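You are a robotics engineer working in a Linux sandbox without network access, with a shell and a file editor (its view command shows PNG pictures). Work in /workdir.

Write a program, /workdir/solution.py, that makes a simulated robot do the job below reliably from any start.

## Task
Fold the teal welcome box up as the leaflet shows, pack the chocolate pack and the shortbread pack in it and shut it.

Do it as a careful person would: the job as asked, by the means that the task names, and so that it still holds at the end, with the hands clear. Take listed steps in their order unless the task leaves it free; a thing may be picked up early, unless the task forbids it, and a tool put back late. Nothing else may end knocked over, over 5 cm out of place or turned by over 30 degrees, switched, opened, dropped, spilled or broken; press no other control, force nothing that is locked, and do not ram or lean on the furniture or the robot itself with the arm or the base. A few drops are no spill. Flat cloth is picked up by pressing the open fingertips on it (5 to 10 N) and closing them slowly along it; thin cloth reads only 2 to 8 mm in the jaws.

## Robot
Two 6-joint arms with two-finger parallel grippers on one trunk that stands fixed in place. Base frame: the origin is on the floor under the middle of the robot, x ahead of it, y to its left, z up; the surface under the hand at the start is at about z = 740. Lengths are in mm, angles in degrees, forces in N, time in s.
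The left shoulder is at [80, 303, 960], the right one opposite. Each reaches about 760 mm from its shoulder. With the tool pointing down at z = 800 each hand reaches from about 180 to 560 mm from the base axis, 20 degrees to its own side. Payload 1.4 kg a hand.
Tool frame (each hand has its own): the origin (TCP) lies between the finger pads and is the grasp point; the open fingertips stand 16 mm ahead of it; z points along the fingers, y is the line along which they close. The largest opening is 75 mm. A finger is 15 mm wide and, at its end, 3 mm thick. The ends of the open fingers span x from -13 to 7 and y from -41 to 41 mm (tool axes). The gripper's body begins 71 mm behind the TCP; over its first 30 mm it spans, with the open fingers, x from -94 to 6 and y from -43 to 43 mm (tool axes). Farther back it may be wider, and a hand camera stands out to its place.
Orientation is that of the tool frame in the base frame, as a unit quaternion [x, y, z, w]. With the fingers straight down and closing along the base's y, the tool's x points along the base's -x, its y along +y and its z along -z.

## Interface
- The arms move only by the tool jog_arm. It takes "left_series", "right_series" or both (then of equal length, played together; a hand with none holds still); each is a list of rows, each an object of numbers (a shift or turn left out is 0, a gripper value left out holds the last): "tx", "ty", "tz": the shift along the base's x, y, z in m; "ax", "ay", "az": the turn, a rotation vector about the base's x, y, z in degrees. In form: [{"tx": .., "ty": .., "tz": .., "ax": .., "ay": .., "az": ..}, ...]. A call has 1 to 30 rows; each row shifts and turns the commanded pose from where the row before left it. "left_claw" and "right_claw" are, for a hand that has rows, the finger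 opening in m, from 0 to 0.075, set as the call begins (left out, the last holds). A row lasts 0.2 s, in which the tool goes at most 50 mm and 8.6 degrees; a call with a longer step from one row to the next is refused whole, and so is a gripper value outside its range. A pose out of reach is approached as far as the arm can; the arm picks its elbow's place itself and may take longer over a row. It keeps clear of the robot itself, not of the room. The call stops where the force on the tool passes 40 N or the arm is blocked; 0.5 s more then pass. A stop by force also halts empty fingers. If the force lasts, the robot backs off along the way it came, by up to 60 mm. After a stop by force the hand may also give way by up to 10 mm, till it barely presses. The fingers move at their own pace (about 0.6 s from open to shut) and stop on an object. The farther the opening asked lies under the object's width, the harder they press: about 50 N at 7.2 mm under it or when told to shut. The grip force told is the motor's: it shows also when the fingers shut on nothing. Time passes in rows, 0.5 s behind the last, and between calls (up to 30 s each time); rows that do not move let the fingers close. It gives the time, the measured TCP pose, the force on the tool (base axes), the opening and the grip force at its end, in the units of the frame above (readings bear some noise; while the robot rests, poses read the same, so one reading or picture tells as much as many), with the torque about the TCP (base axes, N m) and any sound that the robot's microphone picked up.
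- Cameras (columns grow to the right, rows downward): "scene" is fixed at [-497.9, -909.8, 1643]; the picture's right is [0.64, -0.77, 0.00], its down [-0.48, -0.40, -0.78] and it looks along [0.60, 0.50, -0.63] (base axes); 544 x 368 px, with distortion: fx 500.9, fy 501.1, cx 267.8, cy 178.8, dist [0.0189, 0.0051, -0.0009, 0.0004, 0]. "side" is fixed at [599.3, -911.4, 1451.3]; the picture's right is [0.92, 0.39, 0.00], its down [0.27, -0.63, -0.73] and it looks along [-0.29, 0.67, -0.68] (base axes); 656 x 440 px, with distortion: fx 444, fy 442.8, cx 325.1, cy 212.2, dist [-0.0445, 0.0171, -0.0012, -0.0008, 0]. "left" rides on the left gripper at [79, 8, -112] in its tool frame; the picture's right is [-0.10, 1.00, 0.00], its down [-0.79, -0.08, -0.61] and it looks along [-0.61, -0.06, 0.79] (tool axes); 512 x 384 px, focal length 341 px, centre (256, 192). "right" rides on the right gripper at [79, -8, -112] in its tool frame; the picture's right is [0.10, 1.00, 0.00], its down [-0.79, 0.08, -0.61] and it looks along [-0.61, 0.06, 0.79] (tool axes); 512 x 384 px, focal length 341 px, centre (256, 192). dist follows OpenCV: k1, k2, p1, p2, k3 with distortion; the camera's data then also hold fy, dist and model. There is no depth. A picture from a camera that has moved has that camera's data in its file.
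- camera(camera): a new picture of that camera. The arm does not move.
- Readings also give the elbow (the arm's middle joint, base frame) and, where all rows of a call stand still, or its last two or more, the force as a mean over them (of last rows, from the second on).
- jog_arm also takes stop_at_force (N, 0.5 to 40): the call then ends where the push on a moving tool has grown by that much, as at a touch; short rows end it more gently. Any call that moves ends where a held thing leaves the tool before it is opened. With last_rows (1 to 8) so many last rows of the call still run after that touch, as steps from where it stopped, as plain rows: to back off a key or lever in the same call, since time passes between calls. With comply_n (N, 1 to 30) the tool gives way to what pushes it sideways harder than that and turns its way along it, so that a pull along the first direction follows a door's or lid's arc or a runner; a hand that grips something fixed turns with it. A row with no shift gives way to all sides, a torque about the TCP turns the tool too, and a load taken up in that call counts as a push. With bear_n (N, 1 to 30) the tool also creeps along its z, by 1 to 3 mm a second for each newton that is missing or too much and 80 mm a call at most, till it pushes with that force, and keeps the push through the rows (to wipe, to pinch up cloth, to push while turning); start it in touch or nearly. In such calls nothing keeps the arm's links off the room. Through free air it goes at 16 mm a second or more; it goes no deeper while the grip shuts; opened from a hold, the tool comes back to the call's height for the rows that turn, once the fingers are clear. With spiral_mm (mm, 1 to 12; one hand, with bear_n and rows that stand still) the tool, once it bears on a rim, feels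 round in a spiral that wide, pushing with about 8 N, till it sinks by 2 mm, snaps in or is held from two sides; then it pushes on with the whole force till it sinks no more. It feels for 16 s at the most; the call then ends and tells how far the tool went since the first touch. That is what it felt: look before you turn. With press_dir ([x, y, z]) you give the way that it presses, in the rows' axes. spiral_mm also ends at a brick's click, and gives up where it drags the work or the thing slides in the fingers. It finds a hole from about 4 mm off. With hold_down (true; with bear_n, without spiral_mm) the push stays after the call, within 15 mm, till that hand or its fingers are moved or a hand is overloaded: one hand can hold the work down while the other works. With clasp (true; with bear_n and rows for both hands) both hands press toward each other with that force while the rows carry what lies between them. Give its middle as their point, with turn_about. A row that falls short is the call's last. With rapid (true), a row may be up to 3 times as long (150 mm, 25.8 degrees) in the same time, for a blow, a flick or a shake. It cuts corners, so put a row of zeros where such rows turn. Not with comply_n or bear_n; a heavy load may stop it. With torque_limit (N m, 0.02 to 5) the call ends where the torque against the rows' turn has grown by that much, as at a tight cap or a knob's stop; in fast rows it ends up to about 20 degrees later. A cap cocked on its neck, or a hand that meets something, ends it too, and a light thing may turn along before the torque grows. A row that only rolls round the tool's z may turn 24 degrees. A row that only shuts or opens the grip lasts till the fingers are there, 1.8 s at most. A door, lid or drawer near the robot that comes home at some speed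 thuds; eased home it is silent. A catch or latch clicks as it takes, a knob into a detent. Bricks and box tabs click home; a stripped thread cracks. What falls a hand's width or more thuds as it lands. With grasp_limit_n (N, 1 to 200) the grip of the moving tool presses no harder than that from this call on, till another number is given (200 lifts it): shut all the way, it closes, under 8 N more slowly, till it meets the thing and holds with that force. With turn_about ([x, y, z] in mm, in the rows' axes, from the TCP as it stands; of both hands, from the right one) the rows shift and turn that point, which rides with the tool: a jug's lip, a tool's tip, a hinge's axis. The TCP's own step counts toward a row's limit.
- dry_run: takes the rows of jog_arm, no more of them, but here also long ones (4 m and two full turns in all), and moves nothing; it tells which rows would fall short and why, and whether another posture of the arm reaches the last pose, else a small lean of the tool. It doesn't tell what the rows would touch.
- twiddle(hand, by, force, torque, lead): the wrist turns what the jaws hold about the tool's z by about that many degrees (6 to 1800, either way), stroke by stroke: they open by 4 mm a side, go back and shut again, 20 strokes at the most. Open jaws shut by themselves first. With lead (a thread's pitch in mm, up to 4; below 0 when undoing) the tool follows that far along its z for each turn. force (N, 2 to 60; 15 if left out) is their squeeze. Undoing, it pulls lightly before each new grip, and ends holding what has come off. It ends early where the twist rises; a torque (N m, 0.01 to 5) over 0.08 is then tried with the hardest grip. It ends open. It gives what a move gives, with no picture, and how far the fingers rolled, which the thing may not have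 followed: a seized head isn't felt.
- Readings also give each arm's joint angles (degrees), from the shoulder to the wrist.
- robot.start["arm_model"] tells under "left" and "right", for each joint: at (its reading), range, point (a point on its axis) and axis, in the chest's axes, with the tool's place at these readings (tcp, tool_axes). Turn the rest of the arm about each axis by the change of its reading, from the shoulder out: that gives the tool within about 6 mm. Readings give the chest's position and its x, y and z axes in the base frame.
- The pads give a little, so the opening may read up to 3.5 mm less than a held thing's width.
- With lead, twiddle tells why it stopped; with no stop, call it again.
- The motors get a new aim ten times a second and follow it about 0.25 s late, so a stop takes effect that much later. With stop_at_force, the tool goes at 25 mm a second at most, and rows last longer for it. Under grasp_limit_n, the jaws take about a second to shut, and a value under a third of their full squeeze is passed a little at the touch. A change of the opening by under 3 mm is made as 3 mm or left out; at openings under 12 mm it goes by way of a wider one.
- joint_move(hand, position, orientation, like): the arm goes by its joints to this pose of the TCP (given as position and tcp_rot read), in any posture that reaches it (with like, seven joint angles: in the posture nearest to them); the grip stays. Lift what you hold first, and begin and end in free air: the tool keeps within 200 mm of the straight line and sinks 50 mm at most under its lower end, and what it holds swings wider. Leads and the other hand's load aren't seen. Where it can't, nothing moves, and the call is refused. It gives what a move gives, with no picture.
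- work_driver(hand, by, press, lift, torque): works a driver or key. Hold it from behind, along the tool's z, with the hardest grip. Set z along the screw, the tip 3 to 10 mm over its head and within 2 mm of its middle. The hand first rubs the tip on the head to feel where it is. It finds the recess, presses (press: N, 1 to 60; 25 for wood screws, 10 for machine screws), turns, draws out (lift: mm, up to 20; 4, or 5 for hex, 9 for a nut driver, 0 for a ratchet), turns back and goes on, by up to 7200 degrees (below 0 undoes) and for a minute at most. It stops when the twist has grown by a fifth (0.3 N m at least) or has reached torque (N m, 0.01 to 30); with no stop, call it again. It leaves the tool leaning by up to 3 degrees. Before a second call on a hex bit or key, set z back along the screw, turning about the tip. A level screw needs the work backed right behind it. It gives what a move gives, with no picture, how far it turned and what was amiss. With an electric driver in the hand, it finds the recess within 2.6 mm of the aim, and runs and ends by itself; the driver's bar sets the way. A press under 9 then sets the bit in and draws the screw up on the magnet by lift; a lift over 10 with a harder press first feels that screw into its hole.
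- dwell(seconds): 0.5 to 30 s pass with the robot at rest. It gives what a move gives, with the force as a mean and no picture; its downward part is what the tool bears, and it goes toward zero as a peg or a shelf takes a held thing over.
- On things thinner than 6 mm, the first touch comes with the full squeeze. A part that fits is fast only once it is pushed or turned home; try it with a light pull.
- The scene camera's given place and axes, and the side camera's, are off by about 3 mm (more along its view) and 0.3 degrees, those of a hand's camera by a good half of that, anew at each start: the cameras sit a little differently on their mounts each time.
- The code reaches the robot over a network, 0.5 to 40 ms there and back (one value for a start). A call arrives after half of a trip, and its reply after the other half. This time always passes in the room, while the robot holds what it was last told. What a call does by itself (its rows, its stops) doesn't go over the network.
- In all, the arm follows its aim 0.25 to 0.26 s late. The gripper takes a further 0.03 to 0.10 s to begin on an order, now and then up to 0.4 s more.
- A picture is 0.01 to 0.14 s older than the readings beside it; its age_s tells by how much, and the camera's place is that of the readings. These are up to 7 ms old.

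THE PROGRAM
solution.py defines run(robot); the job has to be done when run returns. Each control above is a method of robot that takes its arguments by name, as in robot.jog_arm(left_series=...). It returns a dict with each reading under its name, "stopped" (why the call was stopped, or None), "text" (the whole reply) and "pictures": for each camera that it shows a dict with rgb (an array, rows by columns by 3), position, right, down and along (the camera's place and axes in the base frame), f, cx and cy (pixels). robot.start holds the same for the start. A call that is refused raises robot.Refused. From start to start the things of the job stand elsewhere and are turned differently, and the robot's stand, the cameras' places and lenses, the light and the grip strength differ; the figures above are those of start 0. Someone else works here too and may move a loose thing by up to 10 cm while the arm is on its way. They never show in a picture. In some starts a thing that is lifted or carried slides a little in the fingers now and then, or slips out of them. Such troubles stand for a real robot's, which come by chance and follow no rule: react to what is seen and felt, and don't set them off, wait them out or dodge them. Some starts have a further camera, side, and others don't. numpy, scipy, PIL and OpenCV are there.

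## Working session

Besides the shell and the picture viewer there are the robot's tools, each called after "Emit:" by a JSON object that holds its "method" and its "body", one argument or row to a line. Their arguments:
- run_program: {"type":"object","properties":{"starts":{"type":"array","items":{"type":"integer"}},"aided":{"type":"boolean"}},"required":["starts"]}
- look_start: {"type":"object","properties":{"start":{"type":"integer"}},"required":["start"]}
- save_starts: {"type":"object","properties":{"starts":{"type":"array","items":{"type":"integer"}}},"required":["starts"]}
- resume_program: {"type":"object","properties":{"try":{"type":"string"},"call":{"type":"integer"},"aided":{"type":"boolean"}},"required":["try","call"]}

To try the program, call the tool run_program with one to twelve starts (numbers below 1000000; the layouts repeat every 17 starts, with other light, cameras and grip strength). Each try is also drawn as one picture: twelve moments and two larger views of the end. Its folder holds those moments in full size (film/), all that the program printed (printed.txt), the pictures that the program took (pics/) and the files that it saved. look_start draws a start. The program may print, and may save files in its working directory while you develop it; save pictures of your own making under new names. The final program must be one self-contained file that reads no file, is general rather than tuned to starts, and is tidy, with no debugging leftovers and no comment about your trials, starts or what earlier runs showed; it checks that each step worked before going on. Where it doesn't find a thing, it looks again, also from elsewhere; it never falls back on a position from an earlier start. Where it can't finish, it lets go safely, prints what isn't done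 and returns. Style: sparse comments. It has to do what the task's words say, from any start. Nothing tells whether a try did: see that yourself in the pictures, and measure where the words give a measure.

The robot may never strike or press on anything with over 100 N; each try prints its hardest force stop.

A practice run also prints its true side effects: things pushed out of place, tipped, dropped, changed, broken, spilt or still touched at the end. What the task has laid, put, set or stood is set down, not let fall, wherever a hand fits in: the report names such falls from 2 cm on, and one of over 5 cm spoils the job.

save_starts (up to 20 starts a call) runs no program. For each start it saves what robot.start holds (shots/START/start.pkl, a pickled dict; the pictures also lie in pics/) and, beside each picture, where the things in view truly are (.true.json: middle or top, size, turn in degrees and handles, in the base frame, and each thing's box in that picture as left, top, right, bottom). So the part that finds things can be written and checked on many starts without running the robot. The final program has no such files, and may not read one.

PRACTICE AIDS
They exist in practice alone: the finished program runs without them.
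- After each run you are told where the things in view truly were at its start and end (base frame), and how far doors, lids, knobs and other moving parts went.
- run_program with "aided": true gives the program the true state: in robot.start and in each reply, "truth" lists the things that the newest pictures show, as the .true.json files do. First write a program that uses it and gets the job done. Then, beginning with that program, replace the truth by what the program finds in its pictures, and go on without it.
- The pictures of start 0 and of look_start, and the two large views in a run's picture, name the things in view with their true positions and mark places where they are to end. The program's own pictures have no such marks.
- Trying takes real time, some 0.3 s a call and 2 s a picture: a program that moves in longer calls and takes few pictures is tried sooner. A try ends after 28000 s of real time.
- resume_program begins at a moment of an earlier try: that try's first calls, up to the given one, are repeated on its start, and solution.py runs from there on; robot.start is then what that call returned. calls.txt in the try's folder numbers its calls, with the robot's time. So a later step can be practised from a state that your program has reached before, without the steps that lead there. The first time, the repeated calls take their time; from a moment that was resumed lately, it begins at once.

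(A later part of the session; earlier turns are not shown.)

```bash
cd /workdir; ls; ls dev; dev/M 200 80; wc -l dev/*.py
```

```text
dev
pics
runs
shots
solution.py
start0
L
M
a1.py
a10.py
a11.py
a12.py
a2.py
a3.py
a4.py
a5.py
a6.py
a7.py
a8.py
a9.py
arm.py
bak7
box.py
box0.py
build.sh
e1.py
e2.py
e3.py
ears.py
f1.py
folds.py
front.py
geo.py
harness.py
job.py
k0.py
kin.py
lid.py
lift.py
mock.py
o1.py
o2.py
o3.py
off.py
old_box.py
old_ears6.py
old_folds.py
old_folds2.py
old_folds3.py
old_folds4.py
old_folds5.py
old_folds6.py
old_front6.py
old_see.py
old_shut1.py
plan.py
pry.py
rect.py
see.py
sheet.py
shut.py
t1.py
t2.py
tr.py
vt.py
vt2.py
x0.py
x1.py
x10.py
x11.py
x12.py
x13.py
x14.py
x15.py
x16.py
x17.py
x18.py
x2.py
x3.py
x4.py
x5.py
x6.py
x7.py
x8.py
x9.py
xb.py
067_start10
719 pair (1, -30, 12) 0.59 (-20, -15, 60, 270) 0.11 399,13 y177 
727 lid 90 tip [ 7.6 55.5 192.1] w 74.8 -1.4 [-6.8 -6.4 -1.7] 400,12 y178 bear+=89 bear-=89 back=78 lid=16 flap=49
728 lid 126 tip [ 7.2 -18.6 165.9] w 74.8 -1.7 [-6.2 -8.4 -1.6] 399,12 y178 back=90 lid=35
729 lid 135 tip [ 7.2 -32.9 153.2] w 74.8 -2.8 [-5.9 -9.1 -0.7] 399,12 y178 lid=43
730 lid 144 tip [ 7.2 -45.8 138.7] w 74.8 -3.7 [-6.1 -8.7 -0.5] 399,12 y178 lid=52
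731 narrow tip [ 6.5 -48.6 120.8] w 49.9 -1.6 399,12 y178 lid=61
== checkpoint half call 731 t 1446.7
732 hook (152, (72.7)) [ 6.8 -71.4 105.9] [ -0.8 -75.6 110.6] [ 1. -0.8 -0.5] 399,12 y178 back=86 lid=65 flap=64
733 hook (152, (93.3)) [ 6.8 -63.3 99.5] [ 2.1 -57.2 95.4] [-0.4 -1. -1.2] 399,11 y178 back=84 lid=69 flap=100
734 hook (152, (114.0)) [ 6.8 -53.3 96.4] [ 5.8 -50.3 82.3] [-2.6 -1.5 -0.7] 398,10 y178 lid=73 flap=118
735 hook (158, 112.0) [ 6.8 -58.2 83.6] [ 7.6 -51.4 96.1] [-1.8 -0.7 -1. ] 398,9 y178 lid=68 flap=108
736 hook (163, 110.0) [ 6.8 -61.5 72.5] [ 8.1 -56.8 73.5] [-2.8 -0.6 -0.6] 398,9 y178 lid=75 flap=111
737 hook (168, 108.0) [ 6.8 -63.9 61.1] [ 8.3 -59.9 61.2] [-3.5 -0. -0.3] 398,9 y178 back=86 lid=80
 ! 738 jog_arm right hand short: row 2 (row 2: the arm would meet the other arm; short by 7.0 mm and 2.0 degrees)
738 unhooked tip [ 8.8 -43. 72.8] w 50.6 398,9 y178 back=90 lid=76 flap=107
740 home 2 tip [ 8.4 -49.6 58.3] w 49.9 [ 4.9 6.5 -1.5] 398,9 y178 bear+=91 bear-=91 lid=94 flap=86 wing+=88
741 home 4 tip [ 11.2 -51.3 55.6] w 49.7 [0.6 2. 6.3] 398,9 y178 back=89
742 home 7 tip [ 12. -51.1 54.5] w 49.7 [ 2.1 1.9 10. ] 398,9 y178 
744 free tip [ 2.7 -59.8 166.1] w 49.9 398,9 y178 bear+=90 bear-=89
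745 later tip [ 2.7 -59.5 167.9] w 49.9 398,9 y178 
747 later tip [ 2. -61.1 173.4] w 49.9 398,9 y178 
T 398,9 y178 
== checkpoint all call 750 t 1521.7
    23 dev/a1.py
    13 dev/a10.py
    16 dev/a11.py
    16 dev/a12.py
    24 dev/a2.py
    28 dev/a3.py
    26 dev/a4.py
    24 dev/a5.py
    17 dev/a6.py
    25 dev/a7.py
    12 dev/a8.py
    10 dev/a9.py
   290 dev/arm.py
   125 dev/box.py
    68 dev/box0.py
    44 dev/e1.py
    47 dev/e2.py
    22 dev/e3.py
    40 dev/ears.py
    25 dev/f1.py
   476 dev/folds.py
    83 dev/front.py
    43 dev/geo.py
    68 dev/harness.py
   189 dev/job.py
    24 dev/k0.py
    92 dev/kin.py
   121 dev/lid.py
    96 dev/lift.py
    24 dev/mock.py
    14 dev/o1.py
    12 dev/o2.py
     7 dev/o3.py
    16 dev/off.py
    97 dev/old_box.py
    98 dev/old_ears6.py
   171 dev/old_folds.py
   208 dev/old_folds2.py
   361 dev/old_folds3.py
   374 dev/old_folds4.py
   309 dev/old_folds5.py
   379 dev/old_folds6.py
   125 dev/old_front6.py
   307 dev/old_see.py
   116 dev/old_shut1.py
   112 dev/plan.py
    81 dev/pry.py
    49 dev/rect.py
   397 dev/see.py
     8 dev/sheet.py
   106 dev/shut.py
    28 dev/t1.py
    17 dev/t2.py
    11 dev/tr.py
    30 dev/vt.py
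    23 dev/vt2.py
    29 dev/x0.py
    39 dev/x1.py
    14 dev/x10.py
     9 dev/x11.py
    10 dev/x12.py
     8 dev/x13.py
     8 dev/x14.py
    16 dev/x15.py
    11 dev/x16.py
     7 dev/x17.py
    17 dev/x18.py
    28 dev/x2.py
    43 dev/x3.py
    47 dev/x4.py
    20 dev/x5.py
    20 dev/x6.py
    13 dev/x7.py
    33 dev/x8.py
    21 dev/x9.py
    44 dev/xb.py
  6004 total
```

```bash
cd /workdir/dev; cat job.py; cat folds.py
```

```text
from plan import *


class Trouble(Exception):
    pass


class Pack:
    def __init__(self, size, centre, yaw):
        self.size, self.centre, self.yaw = np.array(size, float), np.array(centre, float), yaw

    def corners(self):
        return cuboid(-self.size / 2, self.size / 2) @ rz(self.yaw).T + self.centre

    def cloud(self):
        return surface(self.corners(), 6)


class Cell(Rig):
    """The robot with what it knows of the table."""

    def __init__(self, robot):
        super().__init__(robot)
        self.belief = Belief(self.arms)
        self.fixtures = NOTHING
        self.packs = {}
        self.random = np.random.default_rng(0)

    def spot(self, x, y, z=0.0):
        """A point of the box's frame (z over the table) in the room."""
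        place = self.belief.place
        return rz(place[2]) @ [x, y, z] + [place[0], place[1], TABLE]

    def way(self, x, y, z=0.0):
        return rz(self.belief.place[2]) @ [x, y, z]

    def in_box(self, p):
        return (p - self.spot(0, 0)) @ rz(self.belief.place[2])

    def space(self, hand, skip=None, postures=None):
        """The room for a hand. Work on the panels in skip leaves these out, and lets the fingertips brush what they hang on."""
        frames = [panel_frame(self.belief.state, name) for name in NAMES]
        clouds = {name: cloud @ R.T + t for name, cloud, (R, t) in zip(NAMES, PANEL_CLOUDS, frames)}
        brushed = clouds.pop(PANELS[skip[0]][0], NOTHING) if skip else NOTHING
        things = np.vstack([cloud for name, cloud in clouds.items() if name not in (skip or ())] +
                           [pack.cloud() for pack in self.packs.values()] + [NOTHING])
        other = self.arms[OTHER[hand]]
        return Space(self.arms[hand], other, postures or [(other.q, other.width)],
                     things if skip is None else things[things[:, 2] > TABLE + 8], brushed, self.fixtures)

    def beside(self, move):
        """The room for the other hand during a move."""
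        arm = self.arms[move.hand]
        return self.space(OTHER[move.hand], (), [(arm.solve(*pose[:2])[0], pose[2]) for pose in move.outline(True)])

    def choose(self, moves, skip):
        """The moves that fit while the other hand is parked, best first. A move has a hand, an outline of poses and a cost."""
        spaces = {hand: self.space(hand, skip, [(ik(OTHER[hand], *HOME[OTHER[hand]])[0], 75)]) for hand in SIGN}
        for move in moves:
            move.fit = spaces[move.hand].rate(move.outline())
        return sorted((move for move in moves if move.fit > 0), key=lambda move: move.cost - move.fit)

    def route(self, hand, goal, width, space=None, room=25.0):
        """Joint rows from here to the goal angles that keep clear of everything, or None."""
        arm, space = self.arms[hand], space or self.space(hand)
        start = arm.aim if arm.synced else arm.q
        width = max(width, arm.width)
        ends = [np.array(space.gaps(q, width)) for q in (start, goal)]

        def raised(q, by):
            p, R = fk(hand, q)
            inward = unit([60 - p[0], 300 * SIGN[hand] - p[1], 0])
            for lean, back in ((0, 0), (10, 0), (20, 0), (20, 40), (30, 80)):
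                up, margin = ik(hand, p + by * UP + back * inward, rot(np.cross(UP, inward) * lean * RAD) @ R)
                if margin > 0.05:
                    return up
            return q

        def clear(rows):
            tips = np.array([fk(hand, q)[0] for q in [start] + rows])
            gone = np.r_[0, np.cumsum(np.linalg.norm(np.diff(tips, axis=0), axis=1))][1:]
            for q, s in zip(rows, gone):
                need = np.minimum(room, np.minimum(ends[0] + 0.25 * s, ends[1] + 0.25 * (gone[-1] - s)) - 3)
                if (np.array(space.gaps(q, width)) < need).any():
                    return False
            return True
        home = ik(hand, *HOME[hand])[0]
        for first, last, via in ((0, 0, []), (0, 60, []), (60, 0, []), (60, 60, []), (120, 120, []), (200, 200, []),
                                 (60, 60, [home]), (140, 140, [home]), (220, 220, [home])):
            stops = [start] + ([raised(start, first)] if first else []) + via + ([raised(goal, last)] if last else []) + [goal]
            if clear([q for a, b in zip(stops, stops[1:]) for q in joint_line(hand, a, b, 20, 5)]):
                return [q for a, b in zip(stops, stops[1:]) for q in joint_line(hand, a, b)]
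        return None

    def travel(self, hand, p, R, width=None, room=25.0):
        arm = self.arms[hand]
        if not arm.synced:
            self.sync(arm)
        goal, margin = arm.solve(p, R)
        rows = self.route(hand, goal, arm.width if width is None else width, room=room) if margin > 0.02 else None
        if rows is None:
            raise Trouble(f'the {hand} hand has no free way to {np.round(p)}')
        self.run_rows(hand, rows, width)

    def run_rows(self, hand, rows, width=None):
        arm = self.arms[hand]
        rows = rows[:-1] + [rows[-1] + 0.3 * (([arm.aim] + rows)[-2] - rows[-1]), rows[-1]]
        moved = rows[-1] - ([arm.aim] * 3 + rows)[-4]
        if self.play({hand: [arm.command(q) for q in rows]}, None if width is None else {hand: width}):
            arm.learn(moved * (moved * arm.push > 0) * (np.abs(arm.push) == 1))

    def picture(self, name):
        return self.robot.camera(camera=name)['pictures'][name]

    def look(self, name, *sweep):
        return self.belief.update(name, self.picture(name), *sweep)[1] > SURE

    def worth(self, hand, q, blank):
        """How much a picture from these joint angles would tell."""
        belief, arm = self.belief, self.arms[hand]
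        kept, arm.q = arm.q, q
        view = belief.view(hand, blank)
        A = belief.sensitivity(hand, blank)
        arm.q = kept
        uv, _, J, _ = visible_edges(view, belief.place, belief.angles)
        J = J[view.inside(uv, 100, 15)]
        H = J.T @ J
        noise = np.diag(np.r_[np.full(3, 0.6), np.full(3, 0.12 * RAD), np.zeros(len(H) - 6)] ** 2)
        H = H @ np.linalg.inv(np.eye(len(H)) + noise @ H)
        return np.linalg.slogdet(np.eye(len(H)) + A @ belief.P @ A.T @ H)[1] * min(1, len(J) / 60)

    def survey(self, hand, at=None, spread=110.0, sweep=(), tries=24):
        """Take the hand's camera where it learns most about the box, and look."""
        arm, space = self.arms[hand], self.space(hand)
        if not arm.synced:
            self.sync(arm)
        blank = dict(rgb=np.zeros((384, 512, 3), np.uint8), f=340.6, cx=256, cy=192)
        unsure = np.sqrt(np.trace(self.belief.P[self.belief.SLOT[hand], self.belief.SLOT[hand]][3:6, 3:6])) > 4 * RAD
        centre = self.spot(0, 30) if at is None else at
        options = []
        for _ in range(600):
            aim = centre + np.r_[self.random.uniform(-spread, spread, 2), 0]
            ahead = np.degrees(np.arctan2(aim[1] - 300 * SIGN[hand], aim[0] - 60))
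            R = leaning(ahead + self.random.uniform(-90, 90), self.random.uniform(-10, 40), ahead + 180 + self.random.uniform(-95, 95))
            sight = R @ unit([-0.42, 0, 0.9])
            p = aim - sight * self.random.uniform(210, 360) - R @ arm.mount[0]
            q, margin = ik(hand, p, R)
            if margin > 0.15 and sight[2] < -0.5 and min(space.gaps(q, 75)) > (60 if unsure else 35):
                options.append((self.worth(hand, q, blank) - 0.7 * np.abs(q - arm.q).max(), len(options), q))
                if len(options) == tries:
                    break
        for _, _, q in sorted(options, reverse=True)[:6]:
            rows = self.route(hand, q, 75, space, 45 if unsure else 25)
            if rows:
                self.run_rows(hand, rows, 75)
                return self.look(hand, *sweep)
        return False

    def locate(self, hand, at=None, spread=110.0):
        for _ in range(4):
            if self.survey(hand, at, spread):
                return
            self.belief.loosen(5, 2)
            at, spread = None, 110.0
        raise Trouble('the box is not to be seen where it was')

    def check(self, hand, name, spread=10.0):
        """See where a crease has come to rest."""
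        self.belief.expect(name, self.belief.angle(name), spread)
        self.belief.loosen(6, 2)
        k, scores = NAMES.index(name), np.zeros(len(SWEEP))
        for tries in range(5):
            R, t = (part[k] for part in panel_frames(self.belief.place, self.belief.angles))
            seen = self.survey(hand, (R @ OUTLINES[k].mean(0) + t) * [1, 1, 0] + TABLE * UP, 45 + 15 * tries, (name, scores))
            lead = scores.max() - scores[np.abs(SWEEP - SWEEP[scores.argmax()]) > 12].max()
            if seen and lead > 16 - 4 * tries and self.belief.doubt(name) < 2 + tries:
                return self.belief.angle(name)
            self.belief.expect(name, self.belief.angle(name), spread)
            if not seen:
                self.belief.loosen(creases=6)
        raise Trouble(f'the {name} is not to be seen')

    def park(self, hand):
        if np.linalg.norm(self.arms[hand].pose()[0] - HOME[hand][0]) > 40:
            self.travel(hand, *HOME[hand])


OTHER = {'left': 'right', 'right': 'left'}
HOME = {h: (np.array([290, 400 * s, 990.0]), leaning(20 * s, 15, 180 + 20 * s)) for h, s in SIGN.items()}
from job import *

# ---------------------------------------------------------------- moves

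LENGTH = {'side': 49.2, 'front': 49.2, 'inner': 48.1, 'top': 54.8, 'flap': 40.8, 'wing': 40.8, 'front ear': 60.7, 'back ear': 56.7}
PLACES = {'side': (0, -35, 35), 'inner': (0, -15, 15), 'top': (0, -15, 15), 'flap': (0, -40, 40), 'wing': (222, 205, 240)}

FRONT = ['front', 'top', 'inner']


def kind(name):
    return name.strip('+-')


def carried_by(name):
    return [n for n, moved in zip(NAMES, MOVED_BY[:, CREASES.index(name)]) if moved]


def sets_to(angle):
    """Where a crease comes to rest after it has been held at an angle."""
    return max(0.65 * (angle - 11), 0)


def swung(pose, origin, turn):
    R = rot(turn)
    return origin + R @ (pose[0] - origin), R @ pose[1]


def lowest_corner(R, ys):
    corners = np.array([(x, y, 16.0) for x in (-5, 6) for y in ys])
    return corners[(corners @ R[2]).argmin()]


def bearing(hand, p):
    return np.degrees(np.arctan2(p[1] - 300 * SIGN[hand], p[0] - 60))


def give(cell, hand, pose, push):
    """How far the arm yields to a push."""
    q = ik(hand, *pose)[0]
    return np.linalg.norm(jacobian(hand, q)[:3] @ cell.arms[hand].strain(q, push / 10)) * 10


class Hold:
    """Shut fingers pressing the card on the table."""

    def __init__(self, cell, force, hand, x, y, turn, lean, spin):
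        self.hand, self.push, self.options = hand, -force * UP, (hand, x, y, turn, lean, spin)
        at = cell.spot(x, y, 2 * HALF)
        ahead = bearing(hand, at)
        self.R = leaning(ahead + turn, lean, ahead + spin)
        self.tip = lowest_corner(self.R, (-3, 3))
        self.p = at - self.R @ self.tip
        self.cost = give(cell, hand, (self.p, self.R), self.push) / 300

    def outline(self):
        return [(self.p, self.R, 0, self.push), (self.p + 60 * UP, self.R, 0, 0 * UP)]

    def stance(self):
        return [(self.p, self.R)]


class Drag:
    """Both open fingertips pressing on the card and taking it along."""

    def __init__(self, cell, place, hand, y, spin, lean):
        self.hand, self.options = hand, (hand, y, spin, lean)
        at, now = cell.spot(0, y, 2 * HALF), cell.belief.place
        across = heading(bearing(hand, at) + spin)
        self.R = frame(-UP + np.tan(lean * RAD) * np.cross(across, UP), across)
        self.tip = lowest_corner(self.R, [0])
        self.p, self.centre = at - self.R @ self.tip, cell.spot(0, 0)
        self.shift, self.turn = np.r_[place[:2] - now[:2], 0], (place[2] - now[2] + np.pi) % (2 * np.pi) - np.pi
        self.cost = 0.1 * (abs(y) != 106) + give(cell, hand, (self.p, self.R), -9 * UP) / 200

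    def at(self, t, height=0.0):
        p, R = swung((self.p, self.R), self.centre, UP * self.turn * t)
        return p + self.shift * t + height * UP, R

    def outline(self):
        return [(*self.at(t, height), 75, -9 * UP * (height == 0)) for t, height in ((0, 40), (0, 0), (0.5, 0), (1, 0), (1, 40))]


class Crease:
    """A panel's crease in the room, at one place along it."""

    def __init__(self, state, name, shift):
        parent, at, axis, _ = PANELS[name]
        R, t = panel_frame(state, parent)
        self.length = LENGTH.get(kind(name))
        self.origin = R @ [*np.add(at, np.abs(axis) * shift), 0] + t
        self.axis, self.normal = R @ [*axis, 0], R[:, 2]
        self.out = np.cross(self.normal, self.axis)

    def along(self, angle):
        return self.out * np.cos(angle * RAD) + self.normal * np.sin(angle * RAD)


class Pinch(Crease):
    """One fingertip stands on the lying card behind a crease, while the other takes the panel's edge up and over."""
    push = -20 * UP

    def __init__(self, cell, name, rest, back, top, hand, flip, lean, shift):
        super().__init__(cell.belief.state, name, shift)
        self.hand, self.flip, self.rest, self.back, self.top = hand, flip, rest, back, top
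        self.options = (hand, flip, lean, shift, top, round(back))
        self.reach = self.length * np.cos(rest * RAD)
        self.wide = 75 if rest > 50 else self.reach + back + 3
        self.R = frame(-UP + np.tan(lean * RAD) * self.axis, -flip * self.out)
        self.corner = lowest_corner(self.R, [0])[0]
        self.foot = self.origin - back * self.out + HALF * UP
        self.cost = (abs(shift - PLACES[kind(name)][0]) / 1000 + abs(lean) / 200 - top / 60 +
                     give(cell, hand, self.pose(top, 50), self.push) / 350)

    def tip(self, width, outer=False):
        return np.array([self.corner, self.flip * (-width / 2 if outer else width / 2 + 3), 16])

    def tips(self, arm):
        p, R = arm.pose()
        return np.array([self.tip(arm.width, outer) for outer in (False, True)]) @ R.T + p

    def pose(self, roll, width, height=0.0):
        R = rot(self.axis * roll * RAD) @ self.R
        return self.foot + height * UP - R @ self.tip(width), R

    def holding(self, angle):
        """The roll and the opening at which the outer finger holds the panel at an angle."""
        roll = np.clip(angle - 80, 0, self.top)
        tilt = (angle - roll) * RAD
        if tilt < np.pi / 2:
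            return roll, self.back * np.cos(roll * RAD) + self.length * np.cos(tilt) - 3
        return roll, (self.back * np.sin(angle * RAD) + HALF * (1 + np.cos(angle * RAD))) / np.sin(tilt) - 3

    def outline(self):
        rise = self.length * np.sin(self.rest * RAD) + 25
        return [(*self.pose(roll, width, height), width, self.push * (height == 0))
                for roll, width, height in ((0, self.wide, rise), (-3, self.wide, 0), (self.top, self.wide, 0),
                                            (self.top, self.wide if self.back < 12 else 12, 0))]


class Grip:
    """A panel held by its faces and taken through shapes of the box. A stage is a shape (degrees by crease, or a place),
< truncated lines 332-371 >
...],
                         abs(lean) / 200 + abs(shift) / 500)
        self.force = force

    def bearing(self, state):
        """Flat on the table, the box is pressed down: by the push near the wall, and by a lean of the wall beyond it."""
        if state[-2:].any():
            return (*self.pose(np.r_[self.states[0][:-2], state[-2:]]), 0 * UP)
        return (*self.pose(shaped(self.states[0], {'front': 94})), -self.force * UP)

    def stance(self):
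        return [self.pose(state) for state in self.states[:2]]


class Scoop(Grip, Crease):
    """A grip on a panel that lies low: one finger goes behind its edge, and it rights itself between the closing fingers."""
    opening = 66

    def __init__(self, cell, name, rest, hand, flip, lean, shift, stages, cost, held=None):
        Crease.__init__(self, shaped(cell.belief.state, stages[0][0]), name, shift)
        self.rest, self.low = rest, stages[0][0][name]
        room = self.edge(rest)[2] - TABLE - 3 * self.along(self.low + 90)[2] - 1
        self.depth = min(room / max(self.along(self.low)[2], 0.1), 0.42 * self.length, 18)
        self.gap = np.clip(room - self.depth, 8, 15)
        super().__init__(cell, name, hand, flip, lean, shift, self.length - self.depth, stages, cost, held)

    def edge(self, angle):
        return self.origin + self.along(angle) * self.length - self.along(angle + 90) * HALF

    def behind(self, angle, width, depth, gap=0.0):
        R = self.pose(self.states[0])[1]
        return self.edge(angle) - depth * self.along(self.low) + (width / 2 - gap) * self.along(self.low + 90) - R @ self.tip, R

    def approach(self):
        return [self.behind(self.rest, self.opening, depth, self.gap) for depth in (-25, -4, self.depth + 1)]


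# ---------------------------------------------------------------- folding


class Folder(Cell):
    def wait(self, seconds):
        self.take(self.robot.dwell(seconds=seconds))

    def drag(self, place):
        moves = [Drag(self, place, hand, y, spin, lean) for hand in SIGN for y in (-106, 0, 106, 200)
                 for spin in range(0, 360, 30) for lean in (-25, -10, 10, 25)]
        drag = self.best(moves, (), 'move the box')
        hand = drag.hand
        self.travel(hand, *drag.at(0, 25), 75)
        self.go(hand, *drag.at(0, -1), 8)
        self.follow({hand: [(*drag.at(0), -9 * UP)] * 2}, point=drag.tip)
        start = self.arms[hand].pose()
        way = drag.at(1)[0] - drag.p
        n = int(max(np.linalg.norm(way) / 10, abs(drag.turn) / RAD / 2)) + 2
        pull = 4 * way / (np.linalg.norm(way) + 5) - 9 * UP
        self.follow({hand: [(*drag.at(k / n), pull) for k in range(n + 1)]}, point=drag.tip)
        extra, twist = np.zeros(3), 0.0
        for _ in range(4):
            p, R = self.arms[hand].pose()
            short, askew = (way - p + start[0]) * [1, 1, 0], drag.turn - rotvec(R @ start[1].T)[2]
            if np.linalg.norm(short) < 4 and abs(askew) < 1.5 * RAD:
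                break
            extra, twist = extra + short, twist + askew
            goal = drag.at(1)
            self.follow({hand: [(goal[0] + extra, rz(twist) @ goal[1], pull)] * 2}, point=drag.tip)
        p, R = self.arms[hand].pose()
        self.follow({hand: [(p, R, -5 * UP)] + [(p + height * UP, R) for height in (2, 12, 25, 40)]})
        self.belief.place[:] += [*drag.shift[:2], drag.turn]
        self.belief.loosen(6, 4)
        return hand

    def best(self, moves, skip, purpose):
        """The best of the moves for one hand, with the other hand put out of its way."""
        moves = self.choose(moves, skip)
        if not moves:
            raise Trouble(f'no hand can {purpose}')
        self.note(purpose, None, moves[0].options, round(moves[0].fit, 2))
        self.park(OTHER[moves[0].hand])
        return moves[0]

    def presses(self, hand, spots, force):
        return self.choose([Hold(self, force, hand, x, y, turn, lean, spin) for x, y in spots
                            for turn in (-60, -30, 0, 30, 60) for lean in (20, 40) for spin in (90, 180, 270)], ())

    def props(self, hand, names, force, **tilt):
        return [prop for name in names for prop in self.choose(
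            [Prop(self, name, tilt, force, hand, flip, lean, shift) for flip in (1, -1) for lean in range(-45, 46, 15) for shift in (-30, 0, 30)],
            FRONT if name == 'front' else [name])]

    def pair(self, moves, skip, holds, room=20):
        """The best move together with one of the other hand's holds."""
        moves = self.choose(moves, skip)[:14]
        best = (-np.inf, None, None)
        for move in moves:
            space = self.beside(move)
            for hold in holds:
                if min(move.fit, hold.fit) - move.cost - hold.cost > best[0]:
                    fit = min(move.fit, hold.fit, *((space.gaps(space.arm.solve(*pose)[0], 0)[1] - room) / 25 for pose in hold.stance()))
                    if fit > 0:
                        best = max(best, (fit - move.cost - hold.cost, move, hold), key=lambda b: b[0])
        if best[1] is None:
            raise Trouble('there is no room for both hands')
        self.note('pair', None, best[1].options, round(best[1].fit, 2), best[2].options, round(best[0] + best[1].cost + best[2].cost, 2))
        return best[1:]

    def hold(self, hold):
        hand = hold.hand
        if isinstance(hold, Prop):
            if not self.seize(hold):
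                self.release(hold, hold.states[0])
                raise Trouble(f'the {hold.name} was missed')
            self.follow({hand: [hold.bearing(state) for state in hold.steps(1, 3)]}, rest=2)
            self.belief.tilt = hold.states[1][-2:]
            self.note('tipped', hand, np.degrees(rotvec(self.arms[hand].pose()[1] @ hold.pose(hold.states[0])[1].T)))
            return
        self.travel(hand, hold.p + 30 * UP, hold.R, 0)
        self.go(hand, hold.p - UP, hold.R, 8)
        self.follow({hand: [(hold.p - UP, hold.R, share * hold.push) for share in (0.25, 0.5, 0.75, 1)]}, point=hold.tip)

    def unhold(self, hold):
        if isinstance(hold, Prop):
            flat, tilt = hold.states[0], self.belief.tilt
            self.follow({hold.hand: [hold.pose(np.r_[flat[:-2], tilt * share]) for share in np.linspace(1, 0, 6 if tilt.any() else 2)]})
            self.belief.tilt = np.zeros(2)
            return self.release(hold, flat)
        self.follow({hold.hand: [(hold.p, hold.R, share * hold.push) for share in (0.6, 0.3, 0)] +
                     [(hold.p + height * UP, hold.R) for height in (10, 25, 45, 60)]}, point=hold.tip)

    def pinch_for(self, name, rest, back):
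        return self.best([Pinch(self, name, rest, back, top, hand, flip, lean, shift) for hand in SIGN for flip in (1, -1)
                          for top in (24, 30, 36) for lean in (-35, -25, -12, 12, 25, 35) for shift in PLACES[kind(name)]],
                         carried_by(name), f'bend the {name}')

    def stand(self, pinch, rolls, width, claw=None, share=1.0, rest=0):
        """Roll and open the hand about its standing fingertip."""
        self.follow({pinch.hand: [pinch.pose(roll, width, -1) for roll in rolls]}, claw and {pinch.hand: claw},
                    {pinch.hand: share * pinch.push}, rest, pinch.tip(width))

    def anchor(self, pinch):
        hand, width = pinch.hand, pinch.wide
        self.travel(hand, *pinch.outline()[0][:3])
        self.land(hand, *pinch.pose(2, width), pinch.tip(width), care=np.outer(pinch.out, pinch.out))
        self.stand(pinch, [2], width, share=0.5)
        self.stand(pinch, [2], width)
        if self.arms[hand].force[2] < 19:
            pinch.push = pinch.push * min(21 / max(self.arms[hand].force[2], 1), 1.35)
            self.stand(pinch, [2], width)

    def nip(self, pinch):
        """Bring the outer fingertip down till it all but touches the table, and close till it meets the edge."""
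        arm, roll, claw, drop = self.arms[pinch.hand], 2.0, pinch.wide, 1.6
        for _ in range(26):
            before = pinch.tips(arm)
            missing = drop - before[0, 2] + before[1, 2]
            if missing > 0.25 and claw == pinch.wide and roll > -9 or missing < -1.2 and claw == pinch.wide:
                roll -= np.sign(missing) * np.clip(0.8 * abs(missing), 0.5, 2)
                self.stand(pinch, [roll], claw)
                continue
            claw -= 3.1
            self.stand(pinch, [roll] * 2, claw, claw)
            inner, outer = (pinch.tips(arm) - before) @ pinch.out
            self.note(' nip', pinch, round(roll, 1))
            if arm.grip > 5:
                return roll, claw
            if inner > 0.5 - outer or claw < pinch.reach - 6:
                drop += 1 if claw < pinch.reach - 6 else -0.9
                roll, claw = roll + 2.5, pinch.wide
                self.stand(pinch, [roll] * 2, claw, claw)
                if abs((pinch.tips(arm)[0] - pinch.foot) @ pinch.out) > 5:
                    break
        return roll, claw

    def leave(self, pinch, roll, width):
        hand, now = pinch.hand, self.arms[pinch.hand].width
        for w in np.linspace(now, width, int((width - now) / 14) + 2)[1:]:
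            self.stand(pinch, [roll], w, w, 0.6)
        self.stand(pinch, [roll], width, share=0.25)
        self.follow({hand: [pinch.pose(roll * (1 - k / 8), width, 12 * k) for k in range(1, 7)]})

    def pry(self, name):
        """Pinch a lying panel between its edge and its crease, and roll it up till it keeps a bend."""
        pinch = self.pinch_for(name, max(self.belief.angle(name), 0), 8)
        arm = self.arms[pinch.hand]
        self.anchor(pinch)
        roll, claw = self.nip(pinch)
        pinch.foot = pinch.foot + pinch.out * ((pinch.tips(arm)[0] - pinch.foot) @ pinch.out)
        trace = []
        for k, ahead in enumerate(np.linspace(roll + 2, pinch.top, 9)):
            if arm.grip < 1.5:
                break
            roll = ahead
            self.stand(pinch, [roll - 2 * (k > 0), roll], arm.width)
            while k == 0 and 3 < arm.grip < 10 and arm.width > pinch.reach:
                claw -= 3.1
                self.grip(pinch.hand, claw, 2)
            trace.append(f'{arm.width:.0f}/{arm.grip:.0f}')
        self.note(f' roll {roll:.0f}', None, *trace)
        self.wait(6 if roll > 10 else 0.5)
        self.leave(pinch, roll, claw + 12)
        self.belief.expect(name, sets_to(pinch.rest + roll), 10)
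        return self.check(pinch.hand, name)

    def seize(self, grip):
        hand, (first, *others) = grip.hand, grip.approach()
        self.travel(hand, *first, grip.opening)
        for pose in others:
            self.go(hand, *pose, 7)
        if isinstance(grip, Scoop):
            width = min(grip.depth * np.tan((grip.low - grip.rest) * RAD) + 18, 56) if grip.rest < grip.low else 30
            self.follow({hand: [grip.behind(grip.rest, width, grip.depth + 1, 3)]}, {hand: width})
            self.follow({hand: [grip.behind(a, 3, grip.depth + 2) for a in np.linspace(grip.rest, grip.low, 3)]}, {hand: 0}, rest=2)
        else:
            self.grip(hand, grip.squeeze, 2)
        self.note('shut', hand, self.arms[hand].grip)
        return 0.4 * grip.thickness < self.arms[hand].width < grip.thickness + 2.5

    def release(self, grip, state):
        self.grip(grip.hand, self.arms[grip.hand].width + 28)
        self.go(grip.hand, *grip.pose(state, 45), 12)

    def work(self, grips, skip, purpose, holds=None):
        """Carry out the best of the grips, with the other hand in one of the holds."""
        grip, hold = (self.best(grips, skip, purpose), None) if holds is None else self.pair(grips, skip, holds)
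        hand, state = grip.hand, grip.states[0]
        if hold:
            self.park(hand)
            self.hold(hold)
        for k, (shape, lift, seconds) in list(enumerate(grip.stages))[1:] if self.seize(grip) else ():
            if k == grip.held:
                self.unhold(hold)
                self.park(hold.hand)
                hold = None
            lead = next(iter(shape)) if lift else 'base'
            paths = {hand: [(*grip.pose(state), lift * panel_frame(state, lead)[0][:, 2]) for state in grip.steps(k)]}
            if isinstance(hold, Prop) and (grip.states[k] != state)[-2:].any():
                paths[hold.hand] = [hold.bearing(state) for state in grip.steps(k)]
            self.follow(paths)
            state = grip.states[k]
            self.belief.tilt = state[-2:]
            self.note(f'stage {k}', hand)
            if seconds:
                self.wait(seconds)
        self.release(grip, state)
        if hold:
            if self.belief.tilt.any():
                self.go(hand, *grip.pose(state, 80), 15)
            self.unhold(hold)
        if state is not grip.states[0]:
            self.belief.assume(state)
        return hand

    def turn_up(self, name):
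        """Take a side by its faces and hold it over till the crease has set."""
        rest = self.belief.angle(name)
        hand = self.work([Scoop(self, name, rest, hand, flip, lean, shift,
                                [({name: low}, 0, 0), ({name: high}, 0, 9), ({name: sets_to(high) + 4}, 0, 0)],
                                0.03 * bool(shift) + abs(lean) / 200 + (low - high) / 60)
                          for hand in SIGN for flip in (1, -1) for low in (65, 72, 80) for high in (110, 120, 130, 140)
                          for lean in range(-45, 46, 15) for shift in PLACES[kind(name)]], carried_by(name), f'take hold of the {name}')
        return self.check(hand, name)

    def press_over(self, name, goal, back):
        """Close the fingers on a standing panel till it lies over at an angle, and hold it there till the crease has set."""
        rest = self.belief.angle(name)
        pinch = self.pinch_for(name, rest, back)
        self.anchor(pinch)
        arm, claw = self.arms[pinch.hand], pinch.wide
        for angle in np.r_[rest, np.linspace(90, goal + 8, 7)]:
            roll, width = pinch.holding(angle)
            claw = min(width, claw - 3.1)
            self.stand(pinch, [roll], claw)
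            self.grip(pinch.hand, claw, 1)
            if angle > goal - 5:
                self.note(f' over {angle:.0f}', pinch)
            if angle > goal - 15 and arm.grip > 3:
                break
        self.wait(10)
        self.leave(pinch, roll, 70)
        self.belief.expect(name, sets_to(goal), 10)
        return self.check(pinch.hand, name)

    def crease(self, name, enough, goal, back):
        """Work a panel up from the table and over toward the goal angle, till it rests high enough."""
        for _ in range(9):
            angle = self.belief.angle(name)
            if angle > enough:
                return
            if angle < 18:
                self.pry(name)
            elif angle < 48:
                self.turn_up(name)
            else:
                self.press_over(name, goal, back)
        raise Trouble(f'the {name} does not stay up')
```

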